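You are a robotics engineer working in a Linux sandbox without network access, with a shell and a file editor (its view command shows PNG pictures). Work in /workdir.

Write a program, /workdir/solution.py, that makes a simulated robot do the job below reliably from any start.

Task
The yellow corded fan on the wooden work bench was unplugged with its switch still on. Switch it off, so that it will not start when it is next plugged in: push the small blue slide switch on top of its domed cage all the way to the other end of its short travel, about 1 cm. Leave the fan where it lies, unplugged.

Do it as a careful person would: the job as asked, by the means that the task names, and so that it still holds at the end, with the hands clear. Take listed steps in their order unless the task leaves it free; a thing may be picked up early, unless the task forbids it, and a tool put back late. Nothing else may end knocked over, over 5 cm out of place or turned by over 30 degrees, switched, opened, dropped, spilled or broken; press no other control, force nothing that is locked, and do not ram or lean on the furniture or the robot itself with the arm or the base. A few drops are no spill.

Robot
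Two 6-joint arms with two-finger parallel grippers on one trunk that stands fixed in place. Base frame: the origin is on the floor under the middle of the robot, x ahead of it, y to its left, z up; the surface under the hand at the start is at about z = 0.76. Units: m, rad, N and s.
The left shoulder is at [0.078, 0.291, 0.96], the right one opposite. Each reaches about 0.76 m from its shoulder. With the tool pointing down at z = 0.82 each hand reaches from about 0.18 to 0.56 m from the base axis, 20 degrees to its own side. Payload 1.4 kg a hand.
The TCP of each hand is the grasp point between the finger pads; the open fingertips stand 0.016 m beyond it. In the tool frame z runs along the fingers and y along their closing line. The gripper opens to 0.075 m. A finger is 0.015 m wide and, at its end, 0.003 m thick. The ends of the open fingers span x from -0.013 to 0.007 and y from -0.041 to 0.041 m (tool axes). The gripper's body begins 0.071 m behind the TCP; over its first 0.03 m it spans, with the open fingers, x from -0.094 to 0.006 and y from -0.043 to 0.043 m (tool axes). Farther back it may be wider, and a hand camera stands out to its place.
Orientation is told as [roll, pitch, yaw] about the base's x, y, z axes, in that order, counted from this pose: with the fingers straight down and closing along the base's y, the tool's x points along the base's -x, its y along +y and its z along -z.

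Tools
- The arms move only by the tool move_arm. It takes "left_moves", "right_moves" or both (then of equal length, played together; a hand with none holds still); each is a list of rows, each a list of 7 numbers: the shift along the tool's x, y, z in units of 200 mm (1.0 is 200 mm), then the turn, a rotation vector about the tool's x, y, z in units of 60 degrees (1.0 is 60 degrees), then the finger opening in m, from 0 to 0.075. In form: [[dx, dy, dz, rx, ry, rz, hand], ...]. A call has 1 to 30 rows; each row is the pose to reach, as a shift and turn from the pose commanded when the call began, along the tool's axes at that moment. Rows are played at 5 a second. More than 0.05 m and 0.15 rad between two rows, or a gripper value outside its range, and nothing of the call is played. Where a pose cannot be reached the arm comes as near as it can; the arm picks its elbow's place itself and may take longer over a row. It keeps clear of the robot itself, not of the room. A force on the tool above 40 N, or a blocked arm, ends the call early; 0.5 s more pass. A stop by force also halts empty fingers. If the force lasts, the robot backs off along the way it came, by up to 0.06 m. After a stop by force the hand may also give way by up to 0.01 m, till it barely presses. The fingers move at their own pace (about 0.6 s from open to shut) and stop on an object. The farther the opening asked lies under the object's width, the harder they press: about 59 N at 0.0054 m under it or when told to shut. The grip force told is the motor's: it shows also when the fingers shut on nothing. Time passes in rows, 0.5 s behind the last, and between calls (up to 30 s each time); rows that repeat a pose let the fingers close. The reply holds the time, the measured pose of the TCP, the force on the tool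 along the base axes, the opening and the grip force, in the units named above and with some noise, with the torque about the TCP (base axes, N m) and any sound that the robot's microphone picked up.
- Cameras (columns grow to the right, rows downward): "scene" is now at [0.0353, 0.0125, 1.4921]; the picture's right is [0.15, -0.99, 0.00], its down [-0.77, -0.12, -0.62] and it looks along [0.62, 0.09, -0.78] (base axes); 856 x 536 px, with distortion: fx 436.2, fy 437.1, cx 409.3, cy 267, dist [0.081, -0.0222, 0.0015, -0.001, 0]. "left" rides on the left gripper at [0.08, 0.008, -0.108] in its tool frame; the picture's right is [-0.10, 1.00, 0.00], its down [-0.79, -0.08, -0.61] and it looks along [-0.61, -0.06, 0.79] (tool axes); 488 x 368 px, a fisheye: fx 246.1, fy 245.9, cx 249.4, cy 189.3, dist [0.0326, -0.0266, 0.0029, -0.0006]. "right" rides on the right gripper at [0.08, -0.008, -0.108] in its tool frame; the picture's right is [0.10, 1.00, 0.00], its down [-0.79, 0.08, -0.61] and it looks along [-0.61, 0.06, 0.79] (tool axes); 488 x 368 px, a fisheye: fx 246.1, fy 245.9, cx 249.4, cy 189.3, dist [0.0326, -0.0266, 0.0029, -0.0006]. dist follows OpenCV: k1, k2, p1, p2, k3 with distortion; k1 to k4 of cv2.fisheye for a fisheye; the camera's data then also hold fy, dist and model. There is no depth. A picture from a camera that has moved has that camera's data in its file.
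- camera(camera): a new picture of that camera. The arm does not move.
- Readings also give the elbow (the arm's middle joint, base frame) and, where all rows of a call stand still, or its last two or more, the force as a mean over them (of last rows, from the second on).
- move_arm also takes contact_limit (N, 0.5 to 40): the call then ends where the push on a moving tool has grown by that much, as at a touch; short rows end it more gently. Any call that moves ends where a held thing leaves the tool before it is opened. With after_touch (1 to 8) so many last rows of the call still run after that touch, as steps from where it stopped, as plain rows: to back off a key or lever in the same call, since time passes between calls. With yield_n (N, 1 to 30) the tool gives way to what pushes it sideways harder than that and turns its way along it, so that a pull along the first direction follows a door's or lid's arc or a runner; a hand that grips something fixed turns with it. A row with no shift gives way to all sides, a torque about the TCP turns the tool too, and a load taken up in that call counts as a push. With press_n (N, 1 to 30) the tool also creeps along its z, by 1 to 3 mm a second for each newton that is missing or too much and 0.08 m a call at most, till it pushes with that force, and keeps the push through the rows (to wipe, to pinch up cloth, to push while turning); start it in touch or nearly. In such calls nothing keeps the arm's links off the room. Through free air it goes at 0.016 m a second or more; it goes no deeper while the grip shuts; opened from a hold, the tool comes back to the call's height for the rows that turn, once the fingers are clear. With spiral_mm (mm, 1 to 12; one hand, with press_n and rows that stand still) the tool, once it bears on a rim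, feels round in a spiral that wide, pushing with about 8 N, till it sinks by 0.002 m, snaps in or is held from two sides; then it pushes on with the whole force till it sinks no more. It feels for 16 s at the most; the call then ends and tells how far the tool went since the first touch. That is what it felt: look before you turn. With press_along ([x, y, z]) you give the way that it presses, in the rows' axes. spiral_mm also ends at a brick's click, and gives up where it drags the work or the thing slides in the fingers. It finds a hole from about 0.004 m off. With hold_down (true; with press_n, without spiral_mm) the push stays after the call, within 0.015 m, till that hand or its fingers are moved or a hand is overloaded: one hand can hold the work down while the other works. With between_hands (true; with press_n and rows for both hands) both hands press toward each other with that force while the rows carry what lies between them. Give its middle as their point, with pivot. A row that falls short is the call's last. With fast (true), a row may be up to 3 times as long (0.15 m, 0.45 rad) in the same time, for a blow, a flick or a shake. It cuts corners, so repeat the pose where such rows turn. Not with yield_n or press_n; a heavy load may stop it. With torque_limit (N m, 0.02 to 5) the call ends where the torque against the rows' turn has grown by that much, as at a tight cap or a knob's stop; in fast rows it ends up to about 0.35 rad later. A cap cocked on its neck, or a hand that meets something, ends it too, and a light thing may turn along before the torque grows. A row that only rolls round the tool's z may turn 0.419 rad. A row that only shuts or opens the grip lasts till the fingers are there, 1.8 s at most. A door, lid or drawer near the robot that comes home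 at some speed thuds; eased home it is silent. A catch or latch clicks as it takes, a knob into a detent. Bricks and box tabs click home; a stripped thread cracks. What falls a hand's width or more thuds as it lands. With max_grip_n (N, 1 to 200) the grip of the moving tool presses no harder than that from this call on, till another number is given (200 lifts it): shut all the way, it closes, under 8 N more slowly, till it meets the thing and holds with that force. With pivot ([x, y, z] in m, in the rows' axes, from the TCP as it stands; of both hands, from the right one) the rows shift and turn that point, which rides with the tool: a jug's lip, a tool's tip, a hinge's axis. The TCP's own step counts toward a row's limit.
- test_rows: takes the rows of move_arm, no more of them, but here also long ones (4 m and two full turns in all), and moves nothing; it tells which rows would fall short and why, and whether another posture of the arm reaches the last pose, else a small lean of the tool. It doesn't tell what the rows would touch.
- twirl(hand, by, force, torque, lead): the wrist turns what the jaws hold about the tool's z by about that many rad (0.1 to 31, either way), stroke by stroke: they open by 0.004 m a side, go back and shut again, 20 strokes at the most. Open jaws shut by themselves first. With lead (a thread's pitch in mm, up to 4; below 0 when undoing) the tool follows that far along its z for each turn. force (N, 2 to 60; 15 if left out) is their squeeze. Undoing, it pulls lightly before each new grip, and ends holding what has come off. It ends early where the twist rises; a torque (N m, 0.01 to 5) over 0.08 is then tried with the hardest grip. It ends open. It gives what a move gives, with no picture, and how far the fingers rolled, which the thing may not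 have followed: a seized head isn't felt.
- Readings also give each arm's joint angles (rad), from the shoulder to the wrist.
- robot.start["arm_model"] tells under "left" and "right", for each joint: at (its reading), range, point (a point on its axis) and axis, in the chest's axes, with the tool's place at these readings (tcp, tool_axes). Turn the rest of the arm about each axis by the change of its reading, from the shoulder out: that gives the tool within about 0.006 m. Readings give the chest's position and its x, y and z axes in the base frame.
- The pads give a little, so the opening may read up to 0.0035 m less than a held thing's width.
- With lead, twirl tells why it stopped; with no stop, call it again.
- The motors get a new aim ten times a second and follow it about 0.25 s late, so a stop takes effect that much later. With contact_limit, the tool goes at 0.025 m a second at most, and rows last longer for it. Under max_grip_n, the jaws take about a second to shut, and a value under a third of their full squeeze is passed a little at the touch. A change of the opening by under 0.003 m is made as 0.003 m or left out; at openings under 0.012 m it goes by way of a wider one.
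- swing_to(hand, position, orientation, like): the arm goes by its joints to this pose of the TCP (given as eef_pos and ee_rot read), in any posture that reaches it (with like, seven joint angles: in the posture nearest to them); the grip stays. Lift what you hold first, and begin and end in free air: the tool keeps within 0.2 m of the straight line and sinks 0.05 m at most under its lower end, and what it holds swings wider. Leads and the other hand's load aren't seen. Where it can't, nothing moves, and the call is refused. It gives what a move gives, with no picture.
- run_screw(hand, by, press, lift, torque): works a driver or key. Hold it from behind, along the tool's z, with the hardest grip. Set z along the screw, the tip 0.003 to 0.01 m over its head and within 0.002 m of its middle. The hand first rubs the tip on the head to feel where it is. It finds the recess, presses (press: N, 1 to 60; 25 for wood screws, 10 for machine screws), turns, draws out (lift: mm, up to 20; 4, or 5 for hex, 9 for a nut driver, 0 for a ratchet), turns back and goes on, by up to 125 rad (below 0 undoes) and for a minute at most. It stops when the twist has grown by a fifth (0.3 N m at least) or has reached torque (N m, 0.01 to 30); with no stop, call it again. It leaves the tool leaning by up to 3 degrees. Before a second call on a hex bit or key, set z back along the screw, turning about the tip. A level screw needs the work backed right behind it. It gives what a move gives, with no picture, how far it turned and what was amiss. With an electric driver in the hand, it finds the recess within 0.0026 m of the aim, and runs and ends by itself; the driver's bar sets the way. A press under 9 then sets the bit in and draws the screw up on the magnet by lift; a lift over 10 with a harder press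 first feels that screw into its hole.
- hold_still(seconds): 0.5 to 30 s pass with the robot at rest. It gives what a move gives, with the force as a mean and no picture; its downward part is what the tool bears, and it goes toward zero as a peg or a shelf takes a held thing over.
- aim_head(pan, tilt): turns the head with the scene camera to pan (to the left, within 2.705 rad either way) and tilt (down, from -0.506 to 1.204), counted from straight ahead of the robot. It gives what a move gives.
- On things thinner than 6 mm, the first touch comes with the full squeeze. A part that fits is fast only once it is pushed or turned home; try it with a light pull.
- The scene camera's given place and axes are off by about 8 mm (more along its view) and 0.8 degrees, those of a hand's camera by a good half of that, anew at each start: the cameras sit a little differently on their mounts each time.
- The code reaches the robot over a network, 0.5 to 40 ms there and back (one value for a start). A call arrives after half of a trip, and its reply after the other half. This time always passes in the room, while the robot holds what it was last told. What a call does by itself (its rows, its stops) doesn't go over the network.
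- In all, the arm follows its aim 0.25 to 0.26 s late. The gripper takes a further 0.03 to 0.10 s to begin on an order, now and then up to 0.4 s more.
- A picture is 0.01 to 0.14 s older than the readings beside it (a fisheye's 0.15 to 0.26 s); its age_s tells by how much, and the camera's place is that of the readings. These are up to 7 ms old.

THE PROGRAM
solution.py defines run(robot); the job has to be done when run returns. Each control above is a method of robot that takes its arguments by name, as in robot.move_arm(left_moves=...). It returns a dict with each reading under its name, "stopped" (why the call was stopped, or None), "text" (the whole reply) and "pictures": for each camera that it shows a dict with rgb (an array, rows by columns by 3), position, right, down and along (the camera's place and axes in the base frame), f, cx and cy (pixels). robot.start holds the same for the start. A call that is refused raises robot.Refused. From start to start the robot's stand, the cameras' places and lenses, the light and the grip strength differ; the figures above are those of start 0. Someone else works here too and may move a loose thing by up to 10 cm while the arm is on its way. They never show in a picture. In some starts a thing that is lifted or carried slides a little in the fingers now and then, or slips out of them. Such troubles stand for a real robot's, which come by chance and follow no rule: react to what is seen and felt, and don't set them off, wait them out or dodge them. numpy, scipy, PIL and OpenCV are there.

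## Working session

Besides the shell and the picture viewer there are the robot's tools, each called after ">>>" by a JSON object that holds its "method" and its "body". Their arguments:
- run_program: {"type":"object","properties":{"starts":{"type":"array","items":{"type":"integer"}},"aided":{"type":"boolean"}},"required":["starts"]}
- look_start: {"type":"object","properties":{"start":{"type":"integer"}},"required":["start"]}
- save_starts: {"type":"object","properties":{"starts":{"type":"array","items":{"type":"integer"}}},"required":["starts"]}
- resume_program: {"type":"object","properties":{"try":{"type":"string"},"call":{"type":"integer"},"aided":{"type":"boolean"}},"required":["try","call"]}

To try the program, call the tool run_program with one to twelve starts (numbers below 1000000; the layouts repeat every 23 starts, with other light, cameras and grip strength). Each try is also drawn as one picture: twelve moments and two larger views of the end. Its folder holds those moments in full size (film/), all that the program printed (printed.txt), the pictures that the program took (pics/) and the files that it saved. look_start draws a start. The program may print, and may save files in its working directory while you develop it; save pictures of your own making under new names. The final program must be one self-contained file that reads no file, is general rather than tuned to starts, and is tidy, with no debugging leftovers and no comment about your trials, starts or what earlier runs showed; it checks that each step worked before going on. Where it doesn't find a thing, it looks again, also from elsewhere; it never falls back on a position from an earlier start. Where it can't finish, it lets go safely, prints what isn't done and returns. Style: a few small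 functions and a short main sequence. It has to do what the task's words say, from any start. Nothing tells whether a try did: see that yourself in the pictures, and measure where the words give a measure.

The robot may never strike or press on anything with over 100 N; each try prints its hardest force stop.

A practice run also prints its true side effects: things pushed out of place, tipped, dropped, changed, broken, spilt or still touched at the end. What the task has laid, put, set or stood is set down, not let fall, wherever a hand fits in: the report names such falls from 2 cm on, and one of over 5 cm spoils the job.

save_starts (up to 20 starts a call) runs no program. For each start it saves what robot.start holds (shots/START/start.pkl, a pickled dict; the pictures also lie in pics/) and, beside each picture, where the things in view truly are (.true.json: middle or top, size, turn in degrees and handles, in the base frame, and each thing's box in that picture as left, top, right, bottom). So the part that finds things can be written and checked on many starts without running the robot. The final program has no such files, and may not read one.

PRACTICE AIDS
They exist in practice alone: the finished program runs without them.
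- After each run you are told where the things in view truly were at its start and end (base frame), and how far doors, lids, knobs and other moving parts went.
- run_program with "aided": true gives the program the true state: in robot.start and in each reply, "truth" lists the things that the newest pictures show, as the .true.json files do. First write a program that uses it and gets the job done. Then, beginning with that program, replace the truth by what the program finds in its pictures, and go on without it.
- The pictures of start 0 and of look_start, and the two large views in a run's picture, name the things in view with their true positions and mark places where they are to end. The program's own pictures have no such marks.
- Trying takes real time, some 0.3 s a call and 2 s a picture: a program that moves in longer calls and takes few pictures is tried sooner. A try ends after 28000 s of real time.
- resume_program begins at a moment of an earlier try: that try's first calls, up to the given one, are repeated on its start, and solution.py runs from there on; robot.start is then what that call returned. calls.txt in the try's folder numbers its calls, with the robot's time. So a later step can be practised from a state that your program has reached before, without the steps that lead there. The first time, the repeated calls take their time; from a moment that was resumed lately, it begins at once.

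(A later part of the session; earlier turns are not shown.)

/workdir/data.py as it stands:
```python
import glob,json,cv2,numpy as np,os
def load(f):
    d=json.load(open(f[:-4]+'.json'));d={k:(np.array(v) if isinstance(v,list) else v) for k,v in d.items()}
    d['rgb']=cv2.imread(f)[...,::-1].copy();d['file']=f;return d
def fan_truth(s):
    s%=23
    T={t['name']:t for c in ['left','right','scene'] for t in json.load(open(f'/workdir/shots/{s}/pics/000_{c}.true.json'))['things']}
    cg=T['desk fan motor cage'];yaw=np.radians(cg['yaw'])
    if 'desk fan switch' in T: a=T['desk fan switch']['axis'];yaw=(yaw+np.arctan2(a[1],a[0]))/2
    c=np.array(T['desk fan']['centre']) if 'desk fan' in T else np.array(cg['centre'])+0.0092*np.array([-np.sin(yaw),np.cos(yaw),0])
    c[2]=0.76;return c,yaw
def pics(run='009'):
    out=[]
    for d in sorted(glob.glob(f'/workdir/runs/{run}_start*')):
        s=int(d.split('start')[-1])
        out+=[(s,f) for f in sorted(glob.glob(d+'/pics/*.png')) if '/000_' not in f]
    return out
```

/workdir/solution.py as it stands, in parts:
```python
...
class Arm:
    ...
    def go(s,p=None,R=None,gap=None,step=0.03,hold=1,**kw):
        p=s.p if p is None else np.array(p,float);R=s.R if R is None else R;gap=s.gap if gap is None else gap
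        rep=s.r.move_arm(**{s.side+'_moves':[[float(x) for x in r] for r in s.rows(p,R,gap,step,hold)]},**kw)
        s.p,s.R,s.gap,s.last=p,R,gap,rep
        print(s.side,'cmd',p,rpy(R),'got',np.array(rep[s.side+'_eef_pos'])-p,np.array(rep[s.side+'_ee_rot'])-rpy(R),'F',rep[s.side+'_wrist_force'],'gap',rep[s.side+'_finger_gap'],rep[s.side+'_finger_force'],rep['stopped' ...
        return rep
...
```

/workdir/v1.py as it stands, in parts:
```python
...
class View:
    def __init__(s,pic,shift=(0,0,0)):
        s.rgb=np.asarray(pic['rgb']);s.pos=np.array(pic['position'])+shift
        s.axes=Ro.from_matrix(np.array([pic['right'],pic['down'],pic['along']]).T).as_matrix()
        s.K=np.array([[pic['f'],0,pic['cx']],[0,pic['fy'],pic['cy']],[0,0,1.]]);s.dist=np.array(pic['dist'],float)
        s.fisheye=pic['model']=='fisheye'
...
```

View /workdir/m.png

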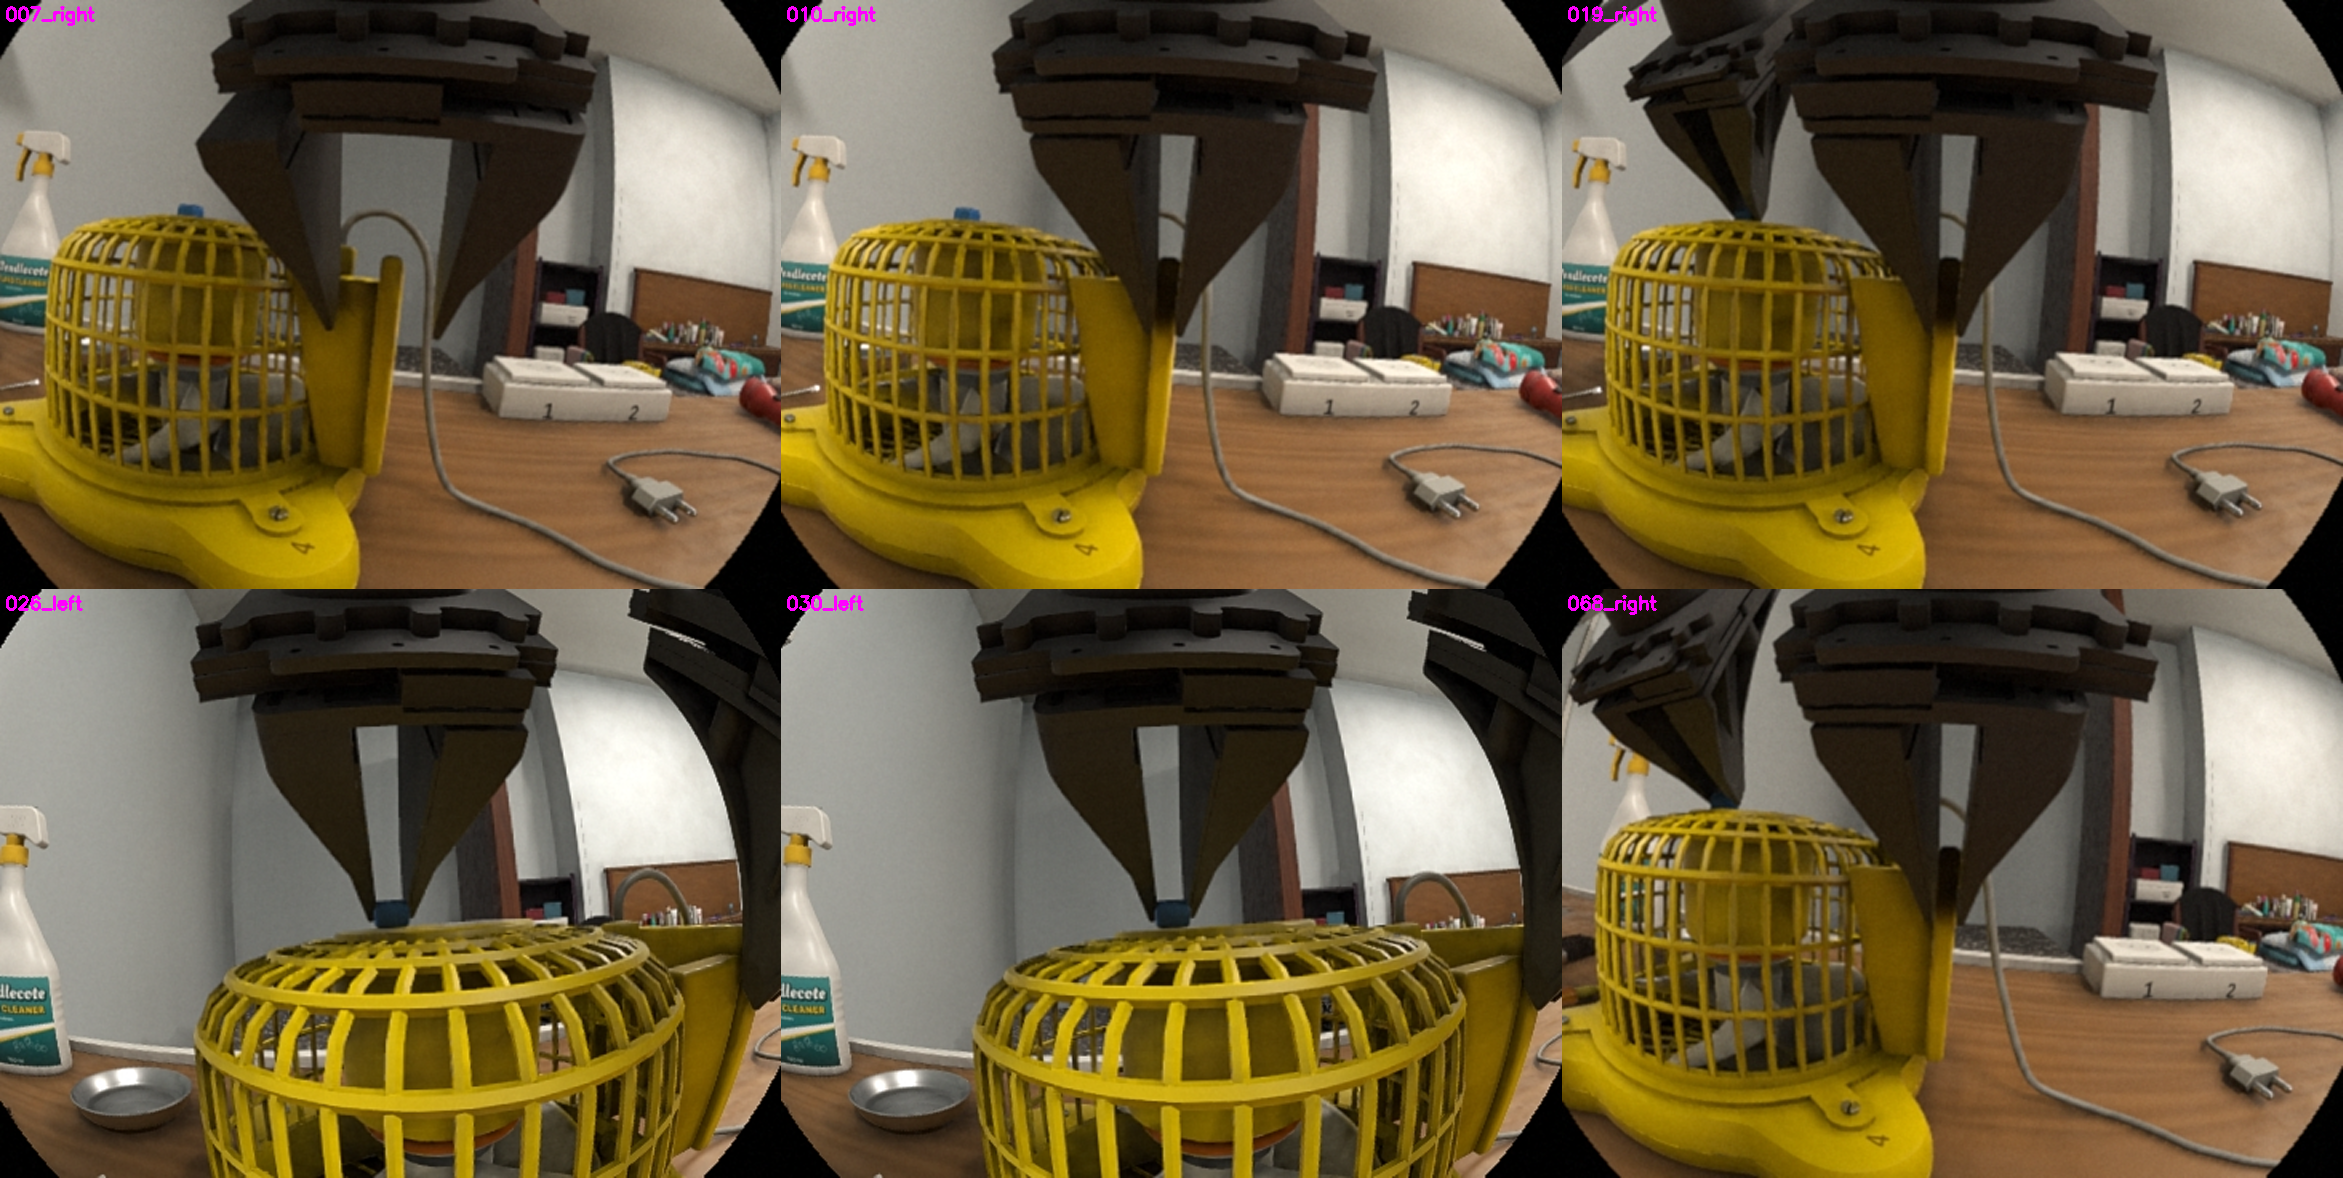

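```bash
cd /workdir && cat > main.py <<'E'
"""Switches off the yellow fan: the right hand steadies it by its bracket, the left slides the knob."""
import cv2
import numpy as np
from scipy.ndimage import map_coordinates
from scipy.optimize import least_squares
from scipy.spatial.transform import Rotation

BENCH_Z = 0.76
OPEN, AJAR, SHUT = 0.075, 0.034, 0.0
TIP = np.array([0.0065, 0.0, 0.0155])  # lower corner of the fingertips, in the tool's axes

# The fan's axes: origin on the bench under the cage, x along the switch from off to on,
# y away from the bracket, z up.
KNOB_ON, KNOB_OFF = np.array([0.006, 0.014, 0.145]), np.array([-0.006, 0.014, 0.145])
KNOB_GRIP = np.array([0.008, 0.013, 0.1425])
BRACKET_GRIP = np.array([-0.053, -0.105, 0.103])

# How far a fitted pose may stray: shift, turn about the camera, turn of the fan on the bench.
SCENE_DOUBT = np.array([0.05, 0.05, 0.005, 0.01, 0.01, 0.01, 0.3])
HAND_DOUBT = np.array([0.02, 0.02, 0.015, 0.06, 0.06, 0.06, 0.05])


class Trouble(Exception):
    """A step did not work out."""


# ---------------------------------------------------------------- geometry

def pose(position, axes=np.eye(3)):
    return np.vstack([np.c_[axes, position], [0, 0, 0, 1]])


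def tool_pose(position, roll_pitch_yaw):
    return pose(position, Rotation.from_euler("xyz", roll_pitch_yaw).as_matrix() @ np.diag([-1, 1, -1]))


def turn(rotation_vector):
    return Rotation.from_rotvec(rotation_vector).as_matrix()


def place(frame, points):
    return points @ frame[:3, :3].T + frame[:3, 3]


def lathe(profile, x=0.0, y=0.0):
    angle = np.linspace(0, 2 * np.pi, 48, endpoint=False)
    return np.vstack([np.c_[x + r * np.cos(angle), y + r * np.sin(angle), 0 * angle + z] for r, z in profile])


def fan_parts():
    """The fan's shape as convex point sets: cage, round base, its four ears, bracket plate and ribs."""
    def foot(r):
        return [(r - 0.0043, 0.0027), (r, 0.0098), (r, 0.0232), (r - 0.003, 0.0314)]

    def slab(profile, sides):
        return np.array([[sign * x, y, z] for sign in (-1, 1) for x, z in profile for y in sides])

    cage = lathe([(0.0841, 0.036), (0.0796, 0.1126), (0.0749, 0.1226), (0.067, 0.1317), (0.0347, 0.14)])
    ears = [lathe(foot(0.0307), x, y) for x in (-0.0754, 0.0754) for y in (-0.0754, 0.0754)]
    plate = slab([(0.0352, 0.0372), (0.0542, 0.129)], (-0.1083, -0.102))
    ribs = slab([(0.0368, 0.0438), (0.0438, 0.1203)], (-0.105, -0.064))
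    return [cage, lathe(foot(0.1)), *ears, plate, ribs]


FAN_PARTS = fan_parts()


# ---------------------------------------------------------------- seeing

class View:
    """A picture with its camera's geometry."""

    def __init__(self, picture, shift=(0, 0, 0)):
        self.rgb = cv2.GaussianBlur(np.asarray(picture["rgb"], np.float32), (0, 0), 0.6)
        self.origin = np.add(picture["position"], shift)
        self.axes = Rotation.from_matrix(np.c_[picture["right"], picture["down"], picture["along"]]).as_matrix()
        self.matrix = np.array([[picture["f"], 0, picture["cx"]], [0, picture["fy"], picture["cy"]], [0, 0, 1]])
        self.dist = np.array(picture["dist"], float)
        self.fisheye = picture["model"] == "fisheye"

    def flat(self, points):
        local = (np.atleast_2d(points) - self.origin) @ self.axes
        return local[:, :2] / np.maximum(local[:, 2:], 1e-3)

    def pixels(self, points):
        flat = self.flat(points)
        if self.fisheye:
            return cv2.fisheye.distortPoints(flat[None], self.matrix, self.dist)[0]
        rays = np.c_[flat, np.ones(len(flat))]
        return cv2.projectPoints(rays, np.zeros(3), np.zeros(3), self.matrix, self.dist)[0][:, 0]

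    def at_height(self, pixel, z):
        undistort = cv2.fisheye.undistortPoints if self.fisheye else cv2.undistortPoints
        ray = self.axes @ np.append(undistort(np.array([[pixel]], float), self.matrix, self.dist), 1)
        return self.origin + ray * (z - self.origin[2]) / ray[2]


def largest_blob(mask):
    count, labels, stats, _ = cv2.connectedComponentsWithStats(mask.astype(np.uint8))
    if count < 2:
        raise Trouble("the picture does not show what was looked for")
    return labels == 1 + np.argmax(stats[1:, cv2.CC_STAT_AREA])


def find_fingertip(view, near):
    """The pixel at the end of the dark finger that stands into the picture from below."""
    u, v = np.round(near).astype(int) - 24
    patch = cv2.resize(view.rgb[v:v + 60, u:u + 48, 0], None, fx=4, fy=4, interpolation=cv2.INTER_CUBIC)
    rows, columns = np.nonzero(largest_blob(patch < (np.percentile(patch, 4) + np.median(patch[:120])) / 2))
    end = np.array([columns[rows < rows.min() + 6].mean(), rows.min()])
    return (end + 0.5) / 4 - 0.5 + [u, v]


def yellowness(view):
    """From 0 to 1, passing one half at the edge of the largest yellow thing; grey and wood give 0."""
    red, green, blue = np.moveaxis(view.rgb, 2, 0)
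    others, lit = (red + blue) / 2, green > 30
    score = green * np.median(others[lit] / green[lit]) - others
    yellow = (score > 0.14 * green + 3) & (red > 0.75 * green) & (blue < 0.7 * green)
    body = largest_blob(cv2.dilate(yellow.astype(np.uint8), np.ones((7, 7))))
    peak = np.maximum(cv2.dilate(score, np.ones((5, 5))), 0.35 * np.percentile(score[body], 80))
    return np.clip(score / np.maximum(peak, 1), 0, 1) * body


def outline(view, fan):
    """Points of the fan that form its outline in this view, with their pixels and outward normals."""
    flats = [1000 * view.flat(place(fan, part)).astype(np.float32) for part in FAN_PARTS]
    rims = [cv2.convexHull(flat, returnPoints=False).ravel() for flat in flats]
    hulls = [flat[rim] for flat, rim in zip(flats, rims)]
    samples = []
    for part, rim, own in zip(FAN_PARTS, rims, hulls):
        loop = part[np.append(rim, rim[0])]
        length = np.append(0, np.cumsum(np.linalg.norm(np.diff(loop, axis=0), axis=1)))
        along = np.arange(0.002, length[-1], 0.004)
        here, ahead = (np.transpose([np.interp(at, length, c) for c in loop.T]) for at in (along, along + 1e-4))
        samples += [pair for *pair, flat in zip(here, ahead, 1000 * view.flat(place(fan, here)))
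                    if all(cv2.pointPolygonTest(hull, tuple(flat), True) < -4 for hull in hulls if hull is not own)]
    points, ahead = np.array(samples).transpose(1, 0, 2)
    pixels = view.pixels(place(fan, points))
    tangents = view.pixels(place(fan, ahead)) - pixels
    return points, pixels, tangents[:, ::-1] * [1, -1] / (np.linalg.norm(tangents, axis=1, keepdims=True) + 1e-9)


def find_edges(yellow, pixels, normals, reach):
    """Where the yellow ends along each normal, and whether it does so within reach."""
    steps = np.arange(-reach, reach + 0.1, 0.5)
    probes = pixels[:, None] + steps[:, None] * normals[:, None]
    values = map_coordinates(yellow, [probes[..., 1], probes[..., 0]], order=1, cval=np.nan)
    last = len(steps) - 1 - np.argmax(values[:, ::-1] > 0.5, axis=1)
    inner, outer, beyond = (values[np.arange(len(last)), np.minimum(last + k, len(steps) - 1)] for k in (0, 1, 3))
    found = (inner > 0.5) & (outer <= 0.5) & (beyond <= 0.5)
    offsets = steps[last] + 0.5 * (inner - 0.5) / (inner - outer + 1e-9)
    return pixels + offsets[:, None] * normals, found


def fit_fan(view, guess, doubt):
    """The pose of the fan, near the guess, whose outline best follows the yellow in the picture."""
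    def changed(change):
        swing = pose(view.origin + change[:3], turn(change[3:6])) @ pose(-view.origin)
        return swing @ guess @ pose(np.zeros(3), turn([0, 0, change[6]]))

    def misfit(change):
        gaps = np.sum((view.pixels(place(changed(change), points[found])) - edges[found]) * normals[found], axis=1)
        return np.append(np.sign(gaps) * np.sqrt(np.log1p((5 * gaps / reach) ** 2)) / 2, change / doubt)

    yellow, change = yellowness(view), np.zeros(7)
    for reach in (60, 50, 40, 30, 20, 12, 8, 5, 4, 3):
        points, pixels, normals = outline(view, changed(change))
        edges, found = find_edges(yellow, pixels, normals, reach)
        if found.sum() < 40:
            raise Trouble("the fan is not where it was expected")
        change = least_squares(misfit, change, x_scale=doubt, max_nfev=15).x
    in_picture = np.all((pixels > 5) & (pixels < np.array(yellow.shape[::-1]) - 5), axis=1)
    fit_fan.q = found.sum() / in_picture.sum()
    if found.sum() < 0.55 * in_picture.sum():
        raise Trouble("the yellow thing in view does not match the fan")
    return changed(change)


def knob_travel(view, fan):
    """Where the blue knob stands: 0 at the off end of its travel, 1 at the on end."""
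    off, on = view.pixels(place(fan, np.array([KNOB_OFF, KNOB_ON])))
    red, _, blue = np.moveaxis(view.rgb, 2, 0)
    rows, columns = np.indices(red.shape)
    near = np.hypot(columns - (off + on)[0] / 2, rows - (off + on)[1] / 2) < 3 * np.linalg.norm(on - off)
    blueness = near * (blue - red) / (blue + red + 20)
    knob = largest_blob(blueness > max(0.05, 0.4 * blueness.max()))
    middle = np.array([columns[knob].mean(), rows[knob].mean()])
    return (middle - off) @ (on - off) / np.sum((on - off) ** 2)


def survey(robot):
    """The fan's pose and the knob's travel as the head sees them, turning it until it does."""
    for pan, tilt in ((0, 0.8), (0.3, 0.7), (-0.3, 0.7), (0, 0.55)):
        robot.aim_head(pan=pan, tilt=tilt)
        robot.hold_still(seconds=0.5)
        view = View(robot.camera(camera="scene")["pictures"]["scene"])
        try:
            middle = np.argwhere(yellowness(view) > 0.5).mean(axis=0)[::-1]
            fan = fit_fan(view, pose(view.at_height(middle, BENCH_Z + 0.06) - [0, 0, 0.06]), SCENE_DOUBT)
            return fan, knob_travel(view, fan)
        except Trouble:
            continue
    raise Trouble("the fan and its switch were not found on the bench")


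# ---------------------------------------------------------------- moving

class Hand:
    """One arm. `now` is the measured pose of its fingertips and `aim` the commanded one."""

    def __init__(self, robot, side):
        self.robot, self.side = robot, side
        self.note(robot.start)
        self.aim, self.opening = self.now, OPEN
        self.camera_offset = np.zeros(3)

    def note(self, reply):
        self.now = tool_pose(reply[f"{self.side}_eef_pos"], reply[f"{self.side}_ee_rot"]) @ pose(TIP)
        self.width = reply[f"{self.side}_finger_gap"]

    def view(self):
        reply = self.robot.camera(camera=self.side)
        self.note(reply)
        return View(reply["pictures"][self.side], self.now[:3, :3] @ self.camera_offset)

    def way_to(self, aim):
        """Shift and rotation vector of the TCP, in its own axes, from the present aim to this one."""
        way = pose(TIP) @ np.linalg.inv(self.aim) @ aim @ pose(-TIP)
        return np.append(way[:3, 3], Rotation.from_matrix(way[:3, :3]).as_rotvec())

    def row(self, way):
        return [*(way[:3] / 0.2).tolist(), *(way[3:] / np.radians(60)).tolist(), self.opening]

    def aim_for(self, goal):
        """The aim that adds what the soft joints still lack of the goal."""
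        axes = goal[:3, :3] @ self.now[:3, :3].T @ self.aim[:3, :3]
        return pose(self.aim[:3, 3] + goal[:3, 3] - self.now[:3, 3], axes)


def move(robot, aims, step=0.03, rest=1):
    """Moves the hands together, in straight lines, to their aims; returns the reply's text."""
    ways = {hand: hand.way_to(aim) for hand, aim in aims.items()}
    count = 1 + int(max(max(np.linalg.norm(way[:3]) / step, np.linalg.norm(way[3:]) / 0.12) for way in ways.values()))
    shares = [min(k / count, 1) for k in range(1, count + rest + 1)]
    reply = robot.move_arm(**{f"{hand.side}_moves": [hand.row(way * s) for s in shares] for hand, way in ways.items()})
    for hand, aim in aims.items():
        hand.note(reply)
        hand.aim = hand.now if reply["stopped"] else aim
    if reply["stopped"]:
        raise Trouble(f"a move was stopped: {reply['stopped']}")
    return reply["text"]


def set_fingers(hand, opening):
    hand.opening = opening
    move(hand.robot, {hand: hand.aim}, rest=5)


def calibrate(hand):
    """Finds from the open fingertips how far the hand's camera sits off its stated place."""
    for _ in range(3):
        view, half = hand.view(), hand.width / 2 + 0.0018
        tips = place(hand.now, np.array([[0, -half, 0], [0, half, 0]]))
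        seen = np.array([find_fingertip(view, pixel) for pixel in view.pixels(tips)])
        fit = least_squares(lambda shift: (view.pixels(tips - shift) - seen).ravel(), np.zeros(3), x_scale=0.001)
        if np.abs(fit.fun).max() < 2 and np.linalg.norm(fit.x) < 0.025:
            hand.camera_offset += hand.now[:3, :3].T @ fit.x
            return
        move(hand.robot, {hand: pose([-0.015, 0.02 * np.sign(hand.aim[1, 3]), 0]) @ hand.aim})
    raise Trouble(f"the {hand.side} camera does not show the fingertips clearly")


def look(hand, fan, slack):
    """The fan's pose anew by the hand's camera, which takes out the errors of that arm's readings."""
    seen = fit_fan(hand.view(), fan, HAND_DOUBT)
    if np.linalg.norm(place(seen, KNOB_ON) - place(fan, KNOB_ON)) > slack:
        raise Trouble("the fan has moved")
    return seen


def steer(hand, fan, goal, tolerance, slack=0.025):
    """Brings the fingertips to a goal given in the fan's axes; returns the fan's pose as last seen."""
    for _ in range(8):
        distance = np.linalg.norm((fan @ goal - hand.now)[:3, 3])
        move(hand.robot, {hand: hand.aim_for(fan @ goal)}, step=np.clip(distance / 8, 0.004, 0.04))
        fan = look(hand, fan, slack)
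        miss = np.abs((np.linalg.inv(fan) @ hand.now - goal)[:3, 3])
        if np.all(miss < tolerance):
            return fan
    if np.any(miss > 2 * np.array(tolerance)):
        raise Trouble(f"the {hand.side} hand did not get to its place")
    return fan


def pinch(hand, thinnest, thickest, thing):
    set_fingers(hand, SHUT)
    if not thinnest < hand.width < thickest:
        raise Trouble(f"the {hand.side} hand missed the {thing}")


# ---------------------------------------------------------------- the job

def park(robot, left, right):
    """Both hands aside, out of the head's view of the fan."""
    move(robot, {hand: tool_pose([0.33, 0.3 * side, 1.03], [0, -0.5, -0.2 * side])
                 for hand, side in ((left, 1), (right, -1))}, step=0.04)


def hold_bracket(hand, fan):
    """Pinches the near top corner of the bracket, since the fan slides more easily than its switch."""
    def at(offset, pitch=-0.88):
        return tool_pose(BRACKET_GRIP + offset, [0, pitch, 0])

    hand.opening = AJAR
    fan = steer(hand, fan, at([-0.1, 0, 0.07], pitch=-0.75), tolerance=0.08, slack=0.07)
    fan = steer(hand, fan, at([-0.035, 0, 0.015]), tolerance=[0.01, 0.005, 0.012])
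    fan = steer(hand, fan, at([-0.01, 0, 0.003]), tolerance=[0.005, 0.003, 0.006])
    steer(hand, fan, at([0, 0, 0]), tolerance=[0.002, 0.003, 0.005])
    pinch(hand, 0.004, 0.012, "bracket")


def reachable_lean(hand, fan):
    """The hand's orientation at the knob: as square to it as the arm's reach allows."""
    for lean in ([0, -1.1, 0], [0, -1.15, -0.17], [0, -1.2, -0.35], [0, -1.25, -0.5]):
        with_margin = fan @ tool_pose(KNOB_GRIP + [0.02, -0.01, 0], lean)
        text = hand.robot.test_rows(**{f"{hand.side}_moves": [hand.row(hand.way_to(with_margin))]})["text"]
        if "short" not in text:
            break
    return lean


def pinch_knob(hand, fan):
    """Pinches the knob by its sides, just above the cap; returns the fan's pose as this hand sees it."""
    hand.opening = AJAR
    fan = steer(hand, fan, tool_pose(KNOB_GRIP + [-0.09, 0.03, 0.07], [0, -0.9, -0.1]), tolerance=0.08, slack=0.07)
    lean = reachable_lean(hand, fan)
    for offset, tolerance in (([-0.015, 0.005, 0.035], [0.012, 0.01, 0.018]), ([0, 0, 0.012], [0.003, 0.003, 0.008]),
                              ([0, 0, 0], [0.002, 0.003, 0.0015])):
        fan = steer(hand, fan, tool_pose(KNOB_GRIP + offset, lean), tolerance)
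    pinch(hand, 0.007, 0.019, "knob")
    return fan


def slide_knob(robot, left, right, fan):
    """Pulls ever harder until the switch has snapped over, while both wrists keep their attitude."""
    to_off, pinched, held = -fan[:3, 0], left.now, right.now
    steps_past = 0
    for _ in range(30):
        travel = (left.now - pinched)[:3, 3] @ to_off
        goal = pose((travel + 0.003) * to_off) @ pinched
        text = move(robot, {left: left.aim_for(goal), right: right.aim_for(held)}, step=0.003, rest=0)
        if left.width < 0.005 or right.width < 0.003:
            raise Trouble("a grip has slipped")
        if steps_past or "click" in text or travel > 0.018:
            steps_past += 1
        if steps_past == 2:
            return
    raise Trouble("the switch did not give way")


def let_go(robot, *hands):
    """Takes the strain off the arms, then opens each hand and draws it back."""
    move(robot, {hand: hand.now for hand in hands}, step=0.006)
    for hand in hands:
        set_fingers(hand, AJAR)
        move(robot, {hand: pose([0, 0, 0.03]) @ hand.aim @ pose([0, 0, -0.07])}, step=0.015)


def run(robot):
    left, right = Hand(robot, "left"), Hand(robot, "right")
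    try:
        calibrate(left)
        calibrate(right)
        park(robot, left, right)
        fan, travel = survey(robot)
        for _ in range(ATTEMPTS):
            try:
                hold_bracket(right, fan)
                slide_knob(robot, left, right, pinch_knob(left, fan))
            except (Trouble, robot.Refused) as trouble:
                print(f"Letting go to look again: {trouble}.")
            let_go(robot, left, right)
            park(robot, left, right)
            fan, travel = survey(robot)
            if travel < 0.3:
                print("The fan's switch is off.")
                return
        print("Not done: the fan's switch is still on.")
    except (Trouble, robot.Refused) as trouble:
        print(f"Not done, or not confirmed: {trouble}.")
E
cat > dev.py <<'E'


# ---- development logging
import json as _json
ATTEMPTS = 1
_LOG = open('log.txt', 'w')
np.set_printoptions(precision=1, suppress=True, linewidth=200)
def _log(*a): print(*a, file=_LOG, flush=True)
def _e(M): return np.degrees(Rotation.from_matrix(M[:3, :3] @ np.diag([-1, 1, -1])).as_euler('xyz'))
def _truth(r):
    T = {t['name']: t for t in r.get('truth') or []}
    s, f = T.get('desk fan switch'), T.get('desk fan motor cage')
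    return (s and s['now'], f and (f['centre'], f['yaw'], f['tilt'])) if T else ''
class _Spy:
    def __init__(s, r): s._r = r; s.start = r.start; s.Refused = r.Refused; s.n = 0
    def __getattr__(s, k):
        def f(**kw):
            r = getattr(s._r, k)(**kw); s.n += 1; s.last = r
            x = [l for l in r['text'].split('\n') if not l.startswith(('left', 'right', 't:', 'chest', 'head'))]
            if k == 'test_rows' or (x and k != 'camera') or r['stopped']: _log('   TEXT', s.n, k, x, r['stopped'])
            return r
        return f
_move, _look, _survey, _run, _lean = move, look, survey, run, reachable_lean
def move(robot, aims, **kw):
    t = _move(robot, aims, **kw); r = robot.last
    for h in aims:
        _log(' move', robot.n, h.side[0], 'now', h.now[:3, 3] * 1000, _e(h.now), 'aim-now', (h.aim - h.now)[:3, 3] * 1000, _e(h.aim) - _e(h.now), 'F', np.array(r[h.side + '_wrist_force']), 'gap %.1f' % (h.width * 1000), 'q3 %.2f' % r[h.side + '_joint angles'][3])
    return t
def look(hand, fan, slack):
    f = _look(hand, fan, slack); rel = np.linalg.inv(f) @ hand.now
    _log('LOOK', hand.robot.n, hand.side[0], 'tip', rel[:3, 3] * 1000, _e(rel), 'q %.2f' % fit_fan.q, 'shift', (place(f, KNOB_ON) - place(fan, KNOB_ON)) * 1000, _truth(hand.robot.last))
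    return f
def survey(robot):
    f, t = _survey(robot)
    _log('SURVEY', f[:3, 3] * 1000, 'yaw %.1f q %.2f travel %.2f' % (np.degrees(np.arctan2(f[1, 0], f[0, 0])), fit_fan.q, t), _truth(robot.last))
    return f, t
def reachable_lean(hand, fan):
    l = _lean(hand, fan); _log('LEAN', l); return l
def run(robot):
    _run(_Spy(robot))
E
cat main.py dev.py > solution.py
cat > t7.py <<'E'
import main as m,numpy as np,time
from data import *
np.set_printoptions(precision=1,suppress=True,linewidth=160)
rng=np.random.default_rng(0);bad=0;t=time.time();n=0
for s,f in pics():
    v=m.View(load(f));c,yaw=fan_truth(s);T=m.pose(c,m.turn([0,0,yaw]))
    if 'scene' in f:
        mid=np.argwhere(m.yellowness(v)>.5).mean(0)[::-1];o=[]
        for y in (0,-.5,.5):
            g=m.pose(v.at_height(mid,.82)-[0,0,.06],m.turn([0,0,y]))
            try: F=m.fit_fan(v,g,m.SCENE_DOUBT);o.append(f'{(F[:3,3]-c)*1000} {np.degrees(np.arctan2(F[1,0],F[0,0])-yaw):.1f} q{m.fit_fan.q:.2f} tr {m.knob_travel(v,F):.2f}')
            except m.Trouble as e: o.append(str(e))
        print(s,(g[:3,3]-c)*1000,o)
    else:
        F=m.fit_fan(v,T,m.HAND_DOUBT);q=m.fit_fan.q
        for k in range(2):
            d=rng.normal(size=3)*[.015,.015,.01];n+=1
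            try:
                G=m.fit_fan(v,m.pose(d)@T,m.HAND_DOUBT);e=np.linalg.norm(m.place(G,m.KNOB_ON)-m.place(F,m.KNOB_ON))*1000
                if e>2: print(f,d*1000,'err',e,q,m.fit_fan.q)
            except m.Trouble as e: print(f,d*1000,e,m.fit_fan.q)
print(n,time.time()-t)
E
python3 t7.py
```

```text
1 [-25.1 -18.5   0. ] ['[ -3.5 -12.6   0.2] -0.8 q1.00 tr 0.98', '[ -3.5 -12.6   0.2] -0.9 q1.00 tr 0.98', '[ -3.5 -12.6   0.1] -0.8 q1.00 tr 0.98']
10 [-7.5 -2.9  0. ] ['[ 2.1  5.9 14.4] 0.6 q1.00 tr 1.06', '[ 2.1  5.9 14.4] 0.6 q1.00 tr 1.06', '[ 2.2  5.9 14.4] 0.6 q1.00 tr 1.06']
11 [ -2.6 -27.1   0. ] ['[  6.5 -19.9  14.6] -0.5 q1.00 tr 0.98', '[  6.5 -19.9  14.6] -0.5 q1.00 tr 0.98', '[  6.6 -19.9  14.6] -0.5 q1.00 tr 0.98']
12 [-0.1 -3.7  0. ] ['[17.7  2.6  4.9] -0.2 q1.00 tr 0.97', '[17.7  2.6  4.9] -0.2 q1.00 tr 0.97', '[17.7  2.6  4.8] -0.2 q1.00 tr 0.97']
2 [-16.9 -19.4   0. ] ['[  5.2 -12.8  -0.7] -0.6 q1.00 tr 0.86', '[  5.2 -12.8  -0.7] -0.6 q1.00 tr 0.86', '[  5.2 -12.8  -0.7] -0.6 q1.00 tr 0.86']
3 [ -3.  -13.3   0. ] ['[ 9.  -6.8 11.9] -0.9 q0.99 tr 0.99', '[ 9.  -6.8 11.9] -0.9 q0.99 tr 0.99', '[ 9.  -6.8 11.8] -0.8 q0.99 tr 0.99']
4 [-17.5 -17.5   0. ] ['[  5.6 -10.4  -3. ] -0.9 q1.00 tr 1.02', '[  5.6 -10.4  -3. ] -0.9 q1.00 tr 1.02', '[  5.6 -10.4  -3. ] -0.8 q1.00 tr 1.02']
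5 [-32.   -9.6   0. ] ['[  1.6  -4.7 -15.2] -0.0 q1.00 tr 0.94', '[  1.6  -4.7 -15.2] -0.0 q1.00 tr 0.94', '[  1.6  -4.7 -15.2] -0.0 q1.00 tr 0.94']
6 [-27.2 -10.6   0. ] ['[-1.3 -2.7 -5.6] -0.4 q1.00 tr 1.00', '[-1.3 -2.7 -5.6] -0.4 q1.00 tr 1.00', '[-1.3 -2.7 -5.6] -0.4 q1.00 tr 1.00']
7 [-14.3 -13.6   0. ] ['[-2.2 -5.9 10.5] -0.0 q1.00 tr 1.04', '[-2.2 -5.9 10.5] -0.1 q1.00 tr 1.04', '[-2.2 -5.9 10.5] -0.0 q1.00 tr 1.04']
9 [-5.9 -4.3  0. ] ['[12.3  2.6  3.7] -0.0 q1.00 tr 0.96', '[12.3  2.6  3.7] -0.0 q1.00 tr 0.96', '[12.3  2.6  3.7] -0.0 q1.00 tr 0.96']
154 37.99444317817688
```

>>> {"method": "run_program", "body": {"starts": [0,10], "aided": true}}

```text
start 0: the program crashed; ended at 0 s after 1 calls; force stops 0; side effects: none; picture: runs/010_start0/film.png
truly, at the start (base frame, m): desk fan switch middle [0.647, 0.004, 0.905], slid to 0.012 (shut 0.0, open 0.012); tester screwdriver middle [0.588, 0.185, 0.768], turned -13.0 degrees; desk fan motor cage middle [0.64, -0.019, 0.843], turned -3.0 degrees; desk fan cord middle [0.607, -0.286, 0.784]; tool drawer middle [0.424, 0.297, 0.644], slid to 0.0 (shut 0.0, open 0.32); paint brush middle [0.595, 0.293, 0.768], turned 2.0 degrees; desk fan impeller middle [0.64, -0.009, 0.797], turned to -0.0 degrees (shut 0.0, open 360.0); desk fan plug middle [0.616, -0.29, 0.767], turned 97.0 degrees; desk fan middle [0.64, -0.009, 0.776], turned -3.0 degrees
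truly, at the end (base frame, m): desk fan switch middle [0.647, 0.004, 0.905], slid to 0.012 (shut 0.0, open 0.012); tester screwdriver middle [0.588, 0.185, 0.768], turned -13.0 degrees; desk fan motor cage middle [0.64, -0.019, 0.843], turned -3.0 degrees; desk fan cord middle [0.607, -0.286, 0.784]; tool drawer middle [0.424, 0.297, 0.644], slid to 0.0 (shut 0.0, open 0.32); paint brush middle [0.595, 0.293, 0.768], turned 2.0 degrees; desk fan impeller middle [0.64, -0.009, 0.797], turned to -0.0 degrees (shut 0.0, open 360.0); desk fan plug middle [0.616, -0.29, 0.767], turned 97.0 degrees; desk fan middle [0.64, -0.009, 0.776], turned -3.0 degrees
truly, parts that move: desk fan switch slides from 0 (shut) to 12 (open) mm: 12 at the start, 12 to 12 on the way, 12 at the end; tool drawer slides from 0 (shut) to 320 (open) mm: 0 at the start, 0 to 0 on the way, 0 at the end; desk fan impeller turns from 0 (shut) to 360 (open) degrees: -0 at the start, -0 to -0 on the way, -0 at the end
Traceback (most recent call last):
  File "solution.py", line 431, in run
    _run(_Spy(robot))
    ~~~~^^^^^^^^^^^^^
  File "solution.py", line 373, in run
    calibrate(left)
    ~~~~~~~~~^^^^^^
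  File "solution.py", line 263, in calibrate
    view, half = hand.view(), hand.width / 2 + 0.0018
                 ~~~~~~~~~^^
  File "solution.py", line 224, in view
    self.note(reply)
    ~~~~~~~~~^^^^^^^
  File "solution.py", line 219, in note
    self.now = tool_pose(reply[f"{self.side}_eef_pos"], reply[f"{self.side}_ee_rot"]) @ pose(TIP)
                         ~~~~~^^^^^^^^^^^^^^^^^^^^^^^^
KeyError: 'left_eef_pos'

start 10: the program crashed; ended at 0 s after 1 calls; force stops 0; side effects: none; picture: runs/010_start10/film.png
truly, at the start (base frame, m): desk fan switch middle [0.647, -0.117, 0.905], slid to 0.012 (shut 0.0, open 0.012); tester screwdriver middle [0.601, 0.067, 0.768], turned -17.0 degrees; desk fan motor cage middle [0.639, -0.139, 0.843], turned -7.0 degrees; desk fan impeller middle [0.64, -0.13, 0.797], turned to -0.0 degrees (shut 0.0, open 360.0); tool drawer middle [0.445, 0.19, 0.644], slid to 0.0 (shut 0.0, open 0.32); desk fan middle [0.64, -0.13, 0.776], turned -7.0 degrees; paint brush middle [0.615, 0.175, 0.768], turned -2.0 degrees
truly, at the end (base frame, m): desk fan switch middle [0.647, -0.117, 0.905], slid to 0.012 (shut 0.0, open 0.012); tester screwdriver middle [0.601, 0.067, 0.768], turned -17.0 degrees; desk fan motor cage middle [0.639, -0.139, 0.843], turned -7.0 degrees; desk fan impeller middle [0.64, -0.13, 0.797], turned to -0.0 degrees (shut 0.0, open 360.0); tool drawer middle [0.445, 0.19, 0.644], slid to 0.0 (shut 0.0, open 0.32); desk fan middle [0.64, -0.13, 0.776], turned -7.0 degrees; paint brush middle [0.615, 0.175, 0.768], turned -2.0 degrees
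truly, parts that move: desk fan switch slides from 0 (shut) to 12 (open) mm: 12 at the start, 12 to 12 on the way, 12 at the end; desk fan impeller turns from 0 (shut) to 360 (open) degrees: -0 at the start, -0 to -0 on the way, -0 at the end; tool drawer slides from 0 (shut) to 320 (open) mm: 0 at the start, 0 to 0 on the way, 0 at the end
Traceback (most recent call last):
  File "solution.py", line 431, in run
    _run(_Spy(robot))
    ~~~~^^^^^^^^^^^^^
  File "solution.py", line 373, in run
    calibrate(left)
    ~~~~~~~~~^^^^^^
  File "solution.py", line 263, in calibrate
    view, half = hand.view(), hand.width / 2 + 0.0018
                 ~~~~~~~~~^^
  File "solution.py", line 224, in view
    self.note(reply)
    ~~~~~~~~~^^^^^^^
  File "solution.py", line 219, in note
    self.now = tool_pose(reply[f"{self.side}_eef_pos"], reply[f"{self.side}_ee_rot"]) @ pose(TIP)
                         ~~~~~^^^^^^^^^^^^^^^^^^^^^^^^
KeyError: 'left_eef_pos'
```

```bash
cd /workdir && python3 - <<'E'
s=open('main.py').read()
s=s.replace('''        reply = self.robot.camera(camera=self.side)
        self.note(reply)
        return View(reply["pictures"][self.side], self.now[:3, :3] @ self.camera_offset)
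''','''        self.note(self.robot.hold_still(seconds=0.5))
        picture = self.robot.camera(camera=self.side)["pictures"][self.side]
        return View(picture, self.now[:3, :3] @ self.camera_offset)
''')
open('main.py','w').write(s)
s=open('dev.py').read()
s=s.replace("or r['stopped']: _log('   TEXT', s.n, k, x, r['stopped'])","or r.get('stopped'): _log('   TEXT', s.n, k, x, r.get('stopped'))")
open('dev.py','w').write(s)
E
cat main.py dev.py > solution.py
```

```text
(no output)
```

>>> {"method": "run_program", "body": {"starts": [0], "aided": true}}

```text
start 0: the program ran to its end; ended at 72 s after 72 calls; force stops 0; side effects: none; picture: runs/011_start0/film.png
truly, at the start (base frame, m): desk fan switch middle [0.647, 0.004, 0.905], slid to 0.012 (shut 0.0, open 0.012); tester screwdriver middle [0.588, 0.185, 0.768], turned -13.0 degrees; desk fan motor cage middle [0.64, -0.019, 0.843], turned -3.0 degrees; desk fan cord middle [0.607, -0.286, 0.784]; tool drawer middle [0.424, 0.297, 0.644], slid to 0.0 (shut 0.0, open 0.32); paint brush middle [0.595, 0.293, 0.768], turned 2.0 degrees; desk fan impeller middle [0.64, -0.009, 0.797], turned to -0.0 degrees (shut 0.0, open 360.0); desk fan plug middle [0.616, -0.29, 0.767], turned 97.0 degrees; desk fan middle [0.64, -0.009, 0.776], turned -3.0 degrees
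truly, at the end (base frame, m): desk fan switch middle [0.633, 0.007, 0.905], slid to 0.0 (shut 0.0, open 0.012); tester screwdriver middle [0.588, 0.185, 0.768], turned -13.0 degrees; desk fan cord middle [0.607, -0.286, 0.784]; paint brush middle [0.595, 0.293, 0.768], turned 2.0 degrees; desk fan plug middle [0.616, -0.29, 0.767], turned 97.0 degrees; sponge middle [0.513, -0.564, 0.776]; dust cloth middle [0.598, 0.471, 0.761], its own corners [[0.493, 0.57, 0.761], [0.495, 0.374, 0.761], [0.693, 0.376, 0.761], [0.691, 0.572, 0.761]], 100% lying open
truly, parts that move: desk fan switch slides from 0 (shut) to 12 (open) mm: 12 at the start, -0 to 12 on the way, 0 at the end; tool drawer slides from 0 (shut) to 320 (open) mm: 0 at the start, 0 to 0 on the way, 0 at the end; desk fan impeller turns from 0 (shut) to 360 (open) degrees: -0 at the start, -0.1 to -0 on the way, -0.1 at the end; spray bottle trigger turns from 0 (shut) to 20 (open) degrees: -0 at the start, -0 to -0 on the way, -0 at the end
The fan's switch is off.
```

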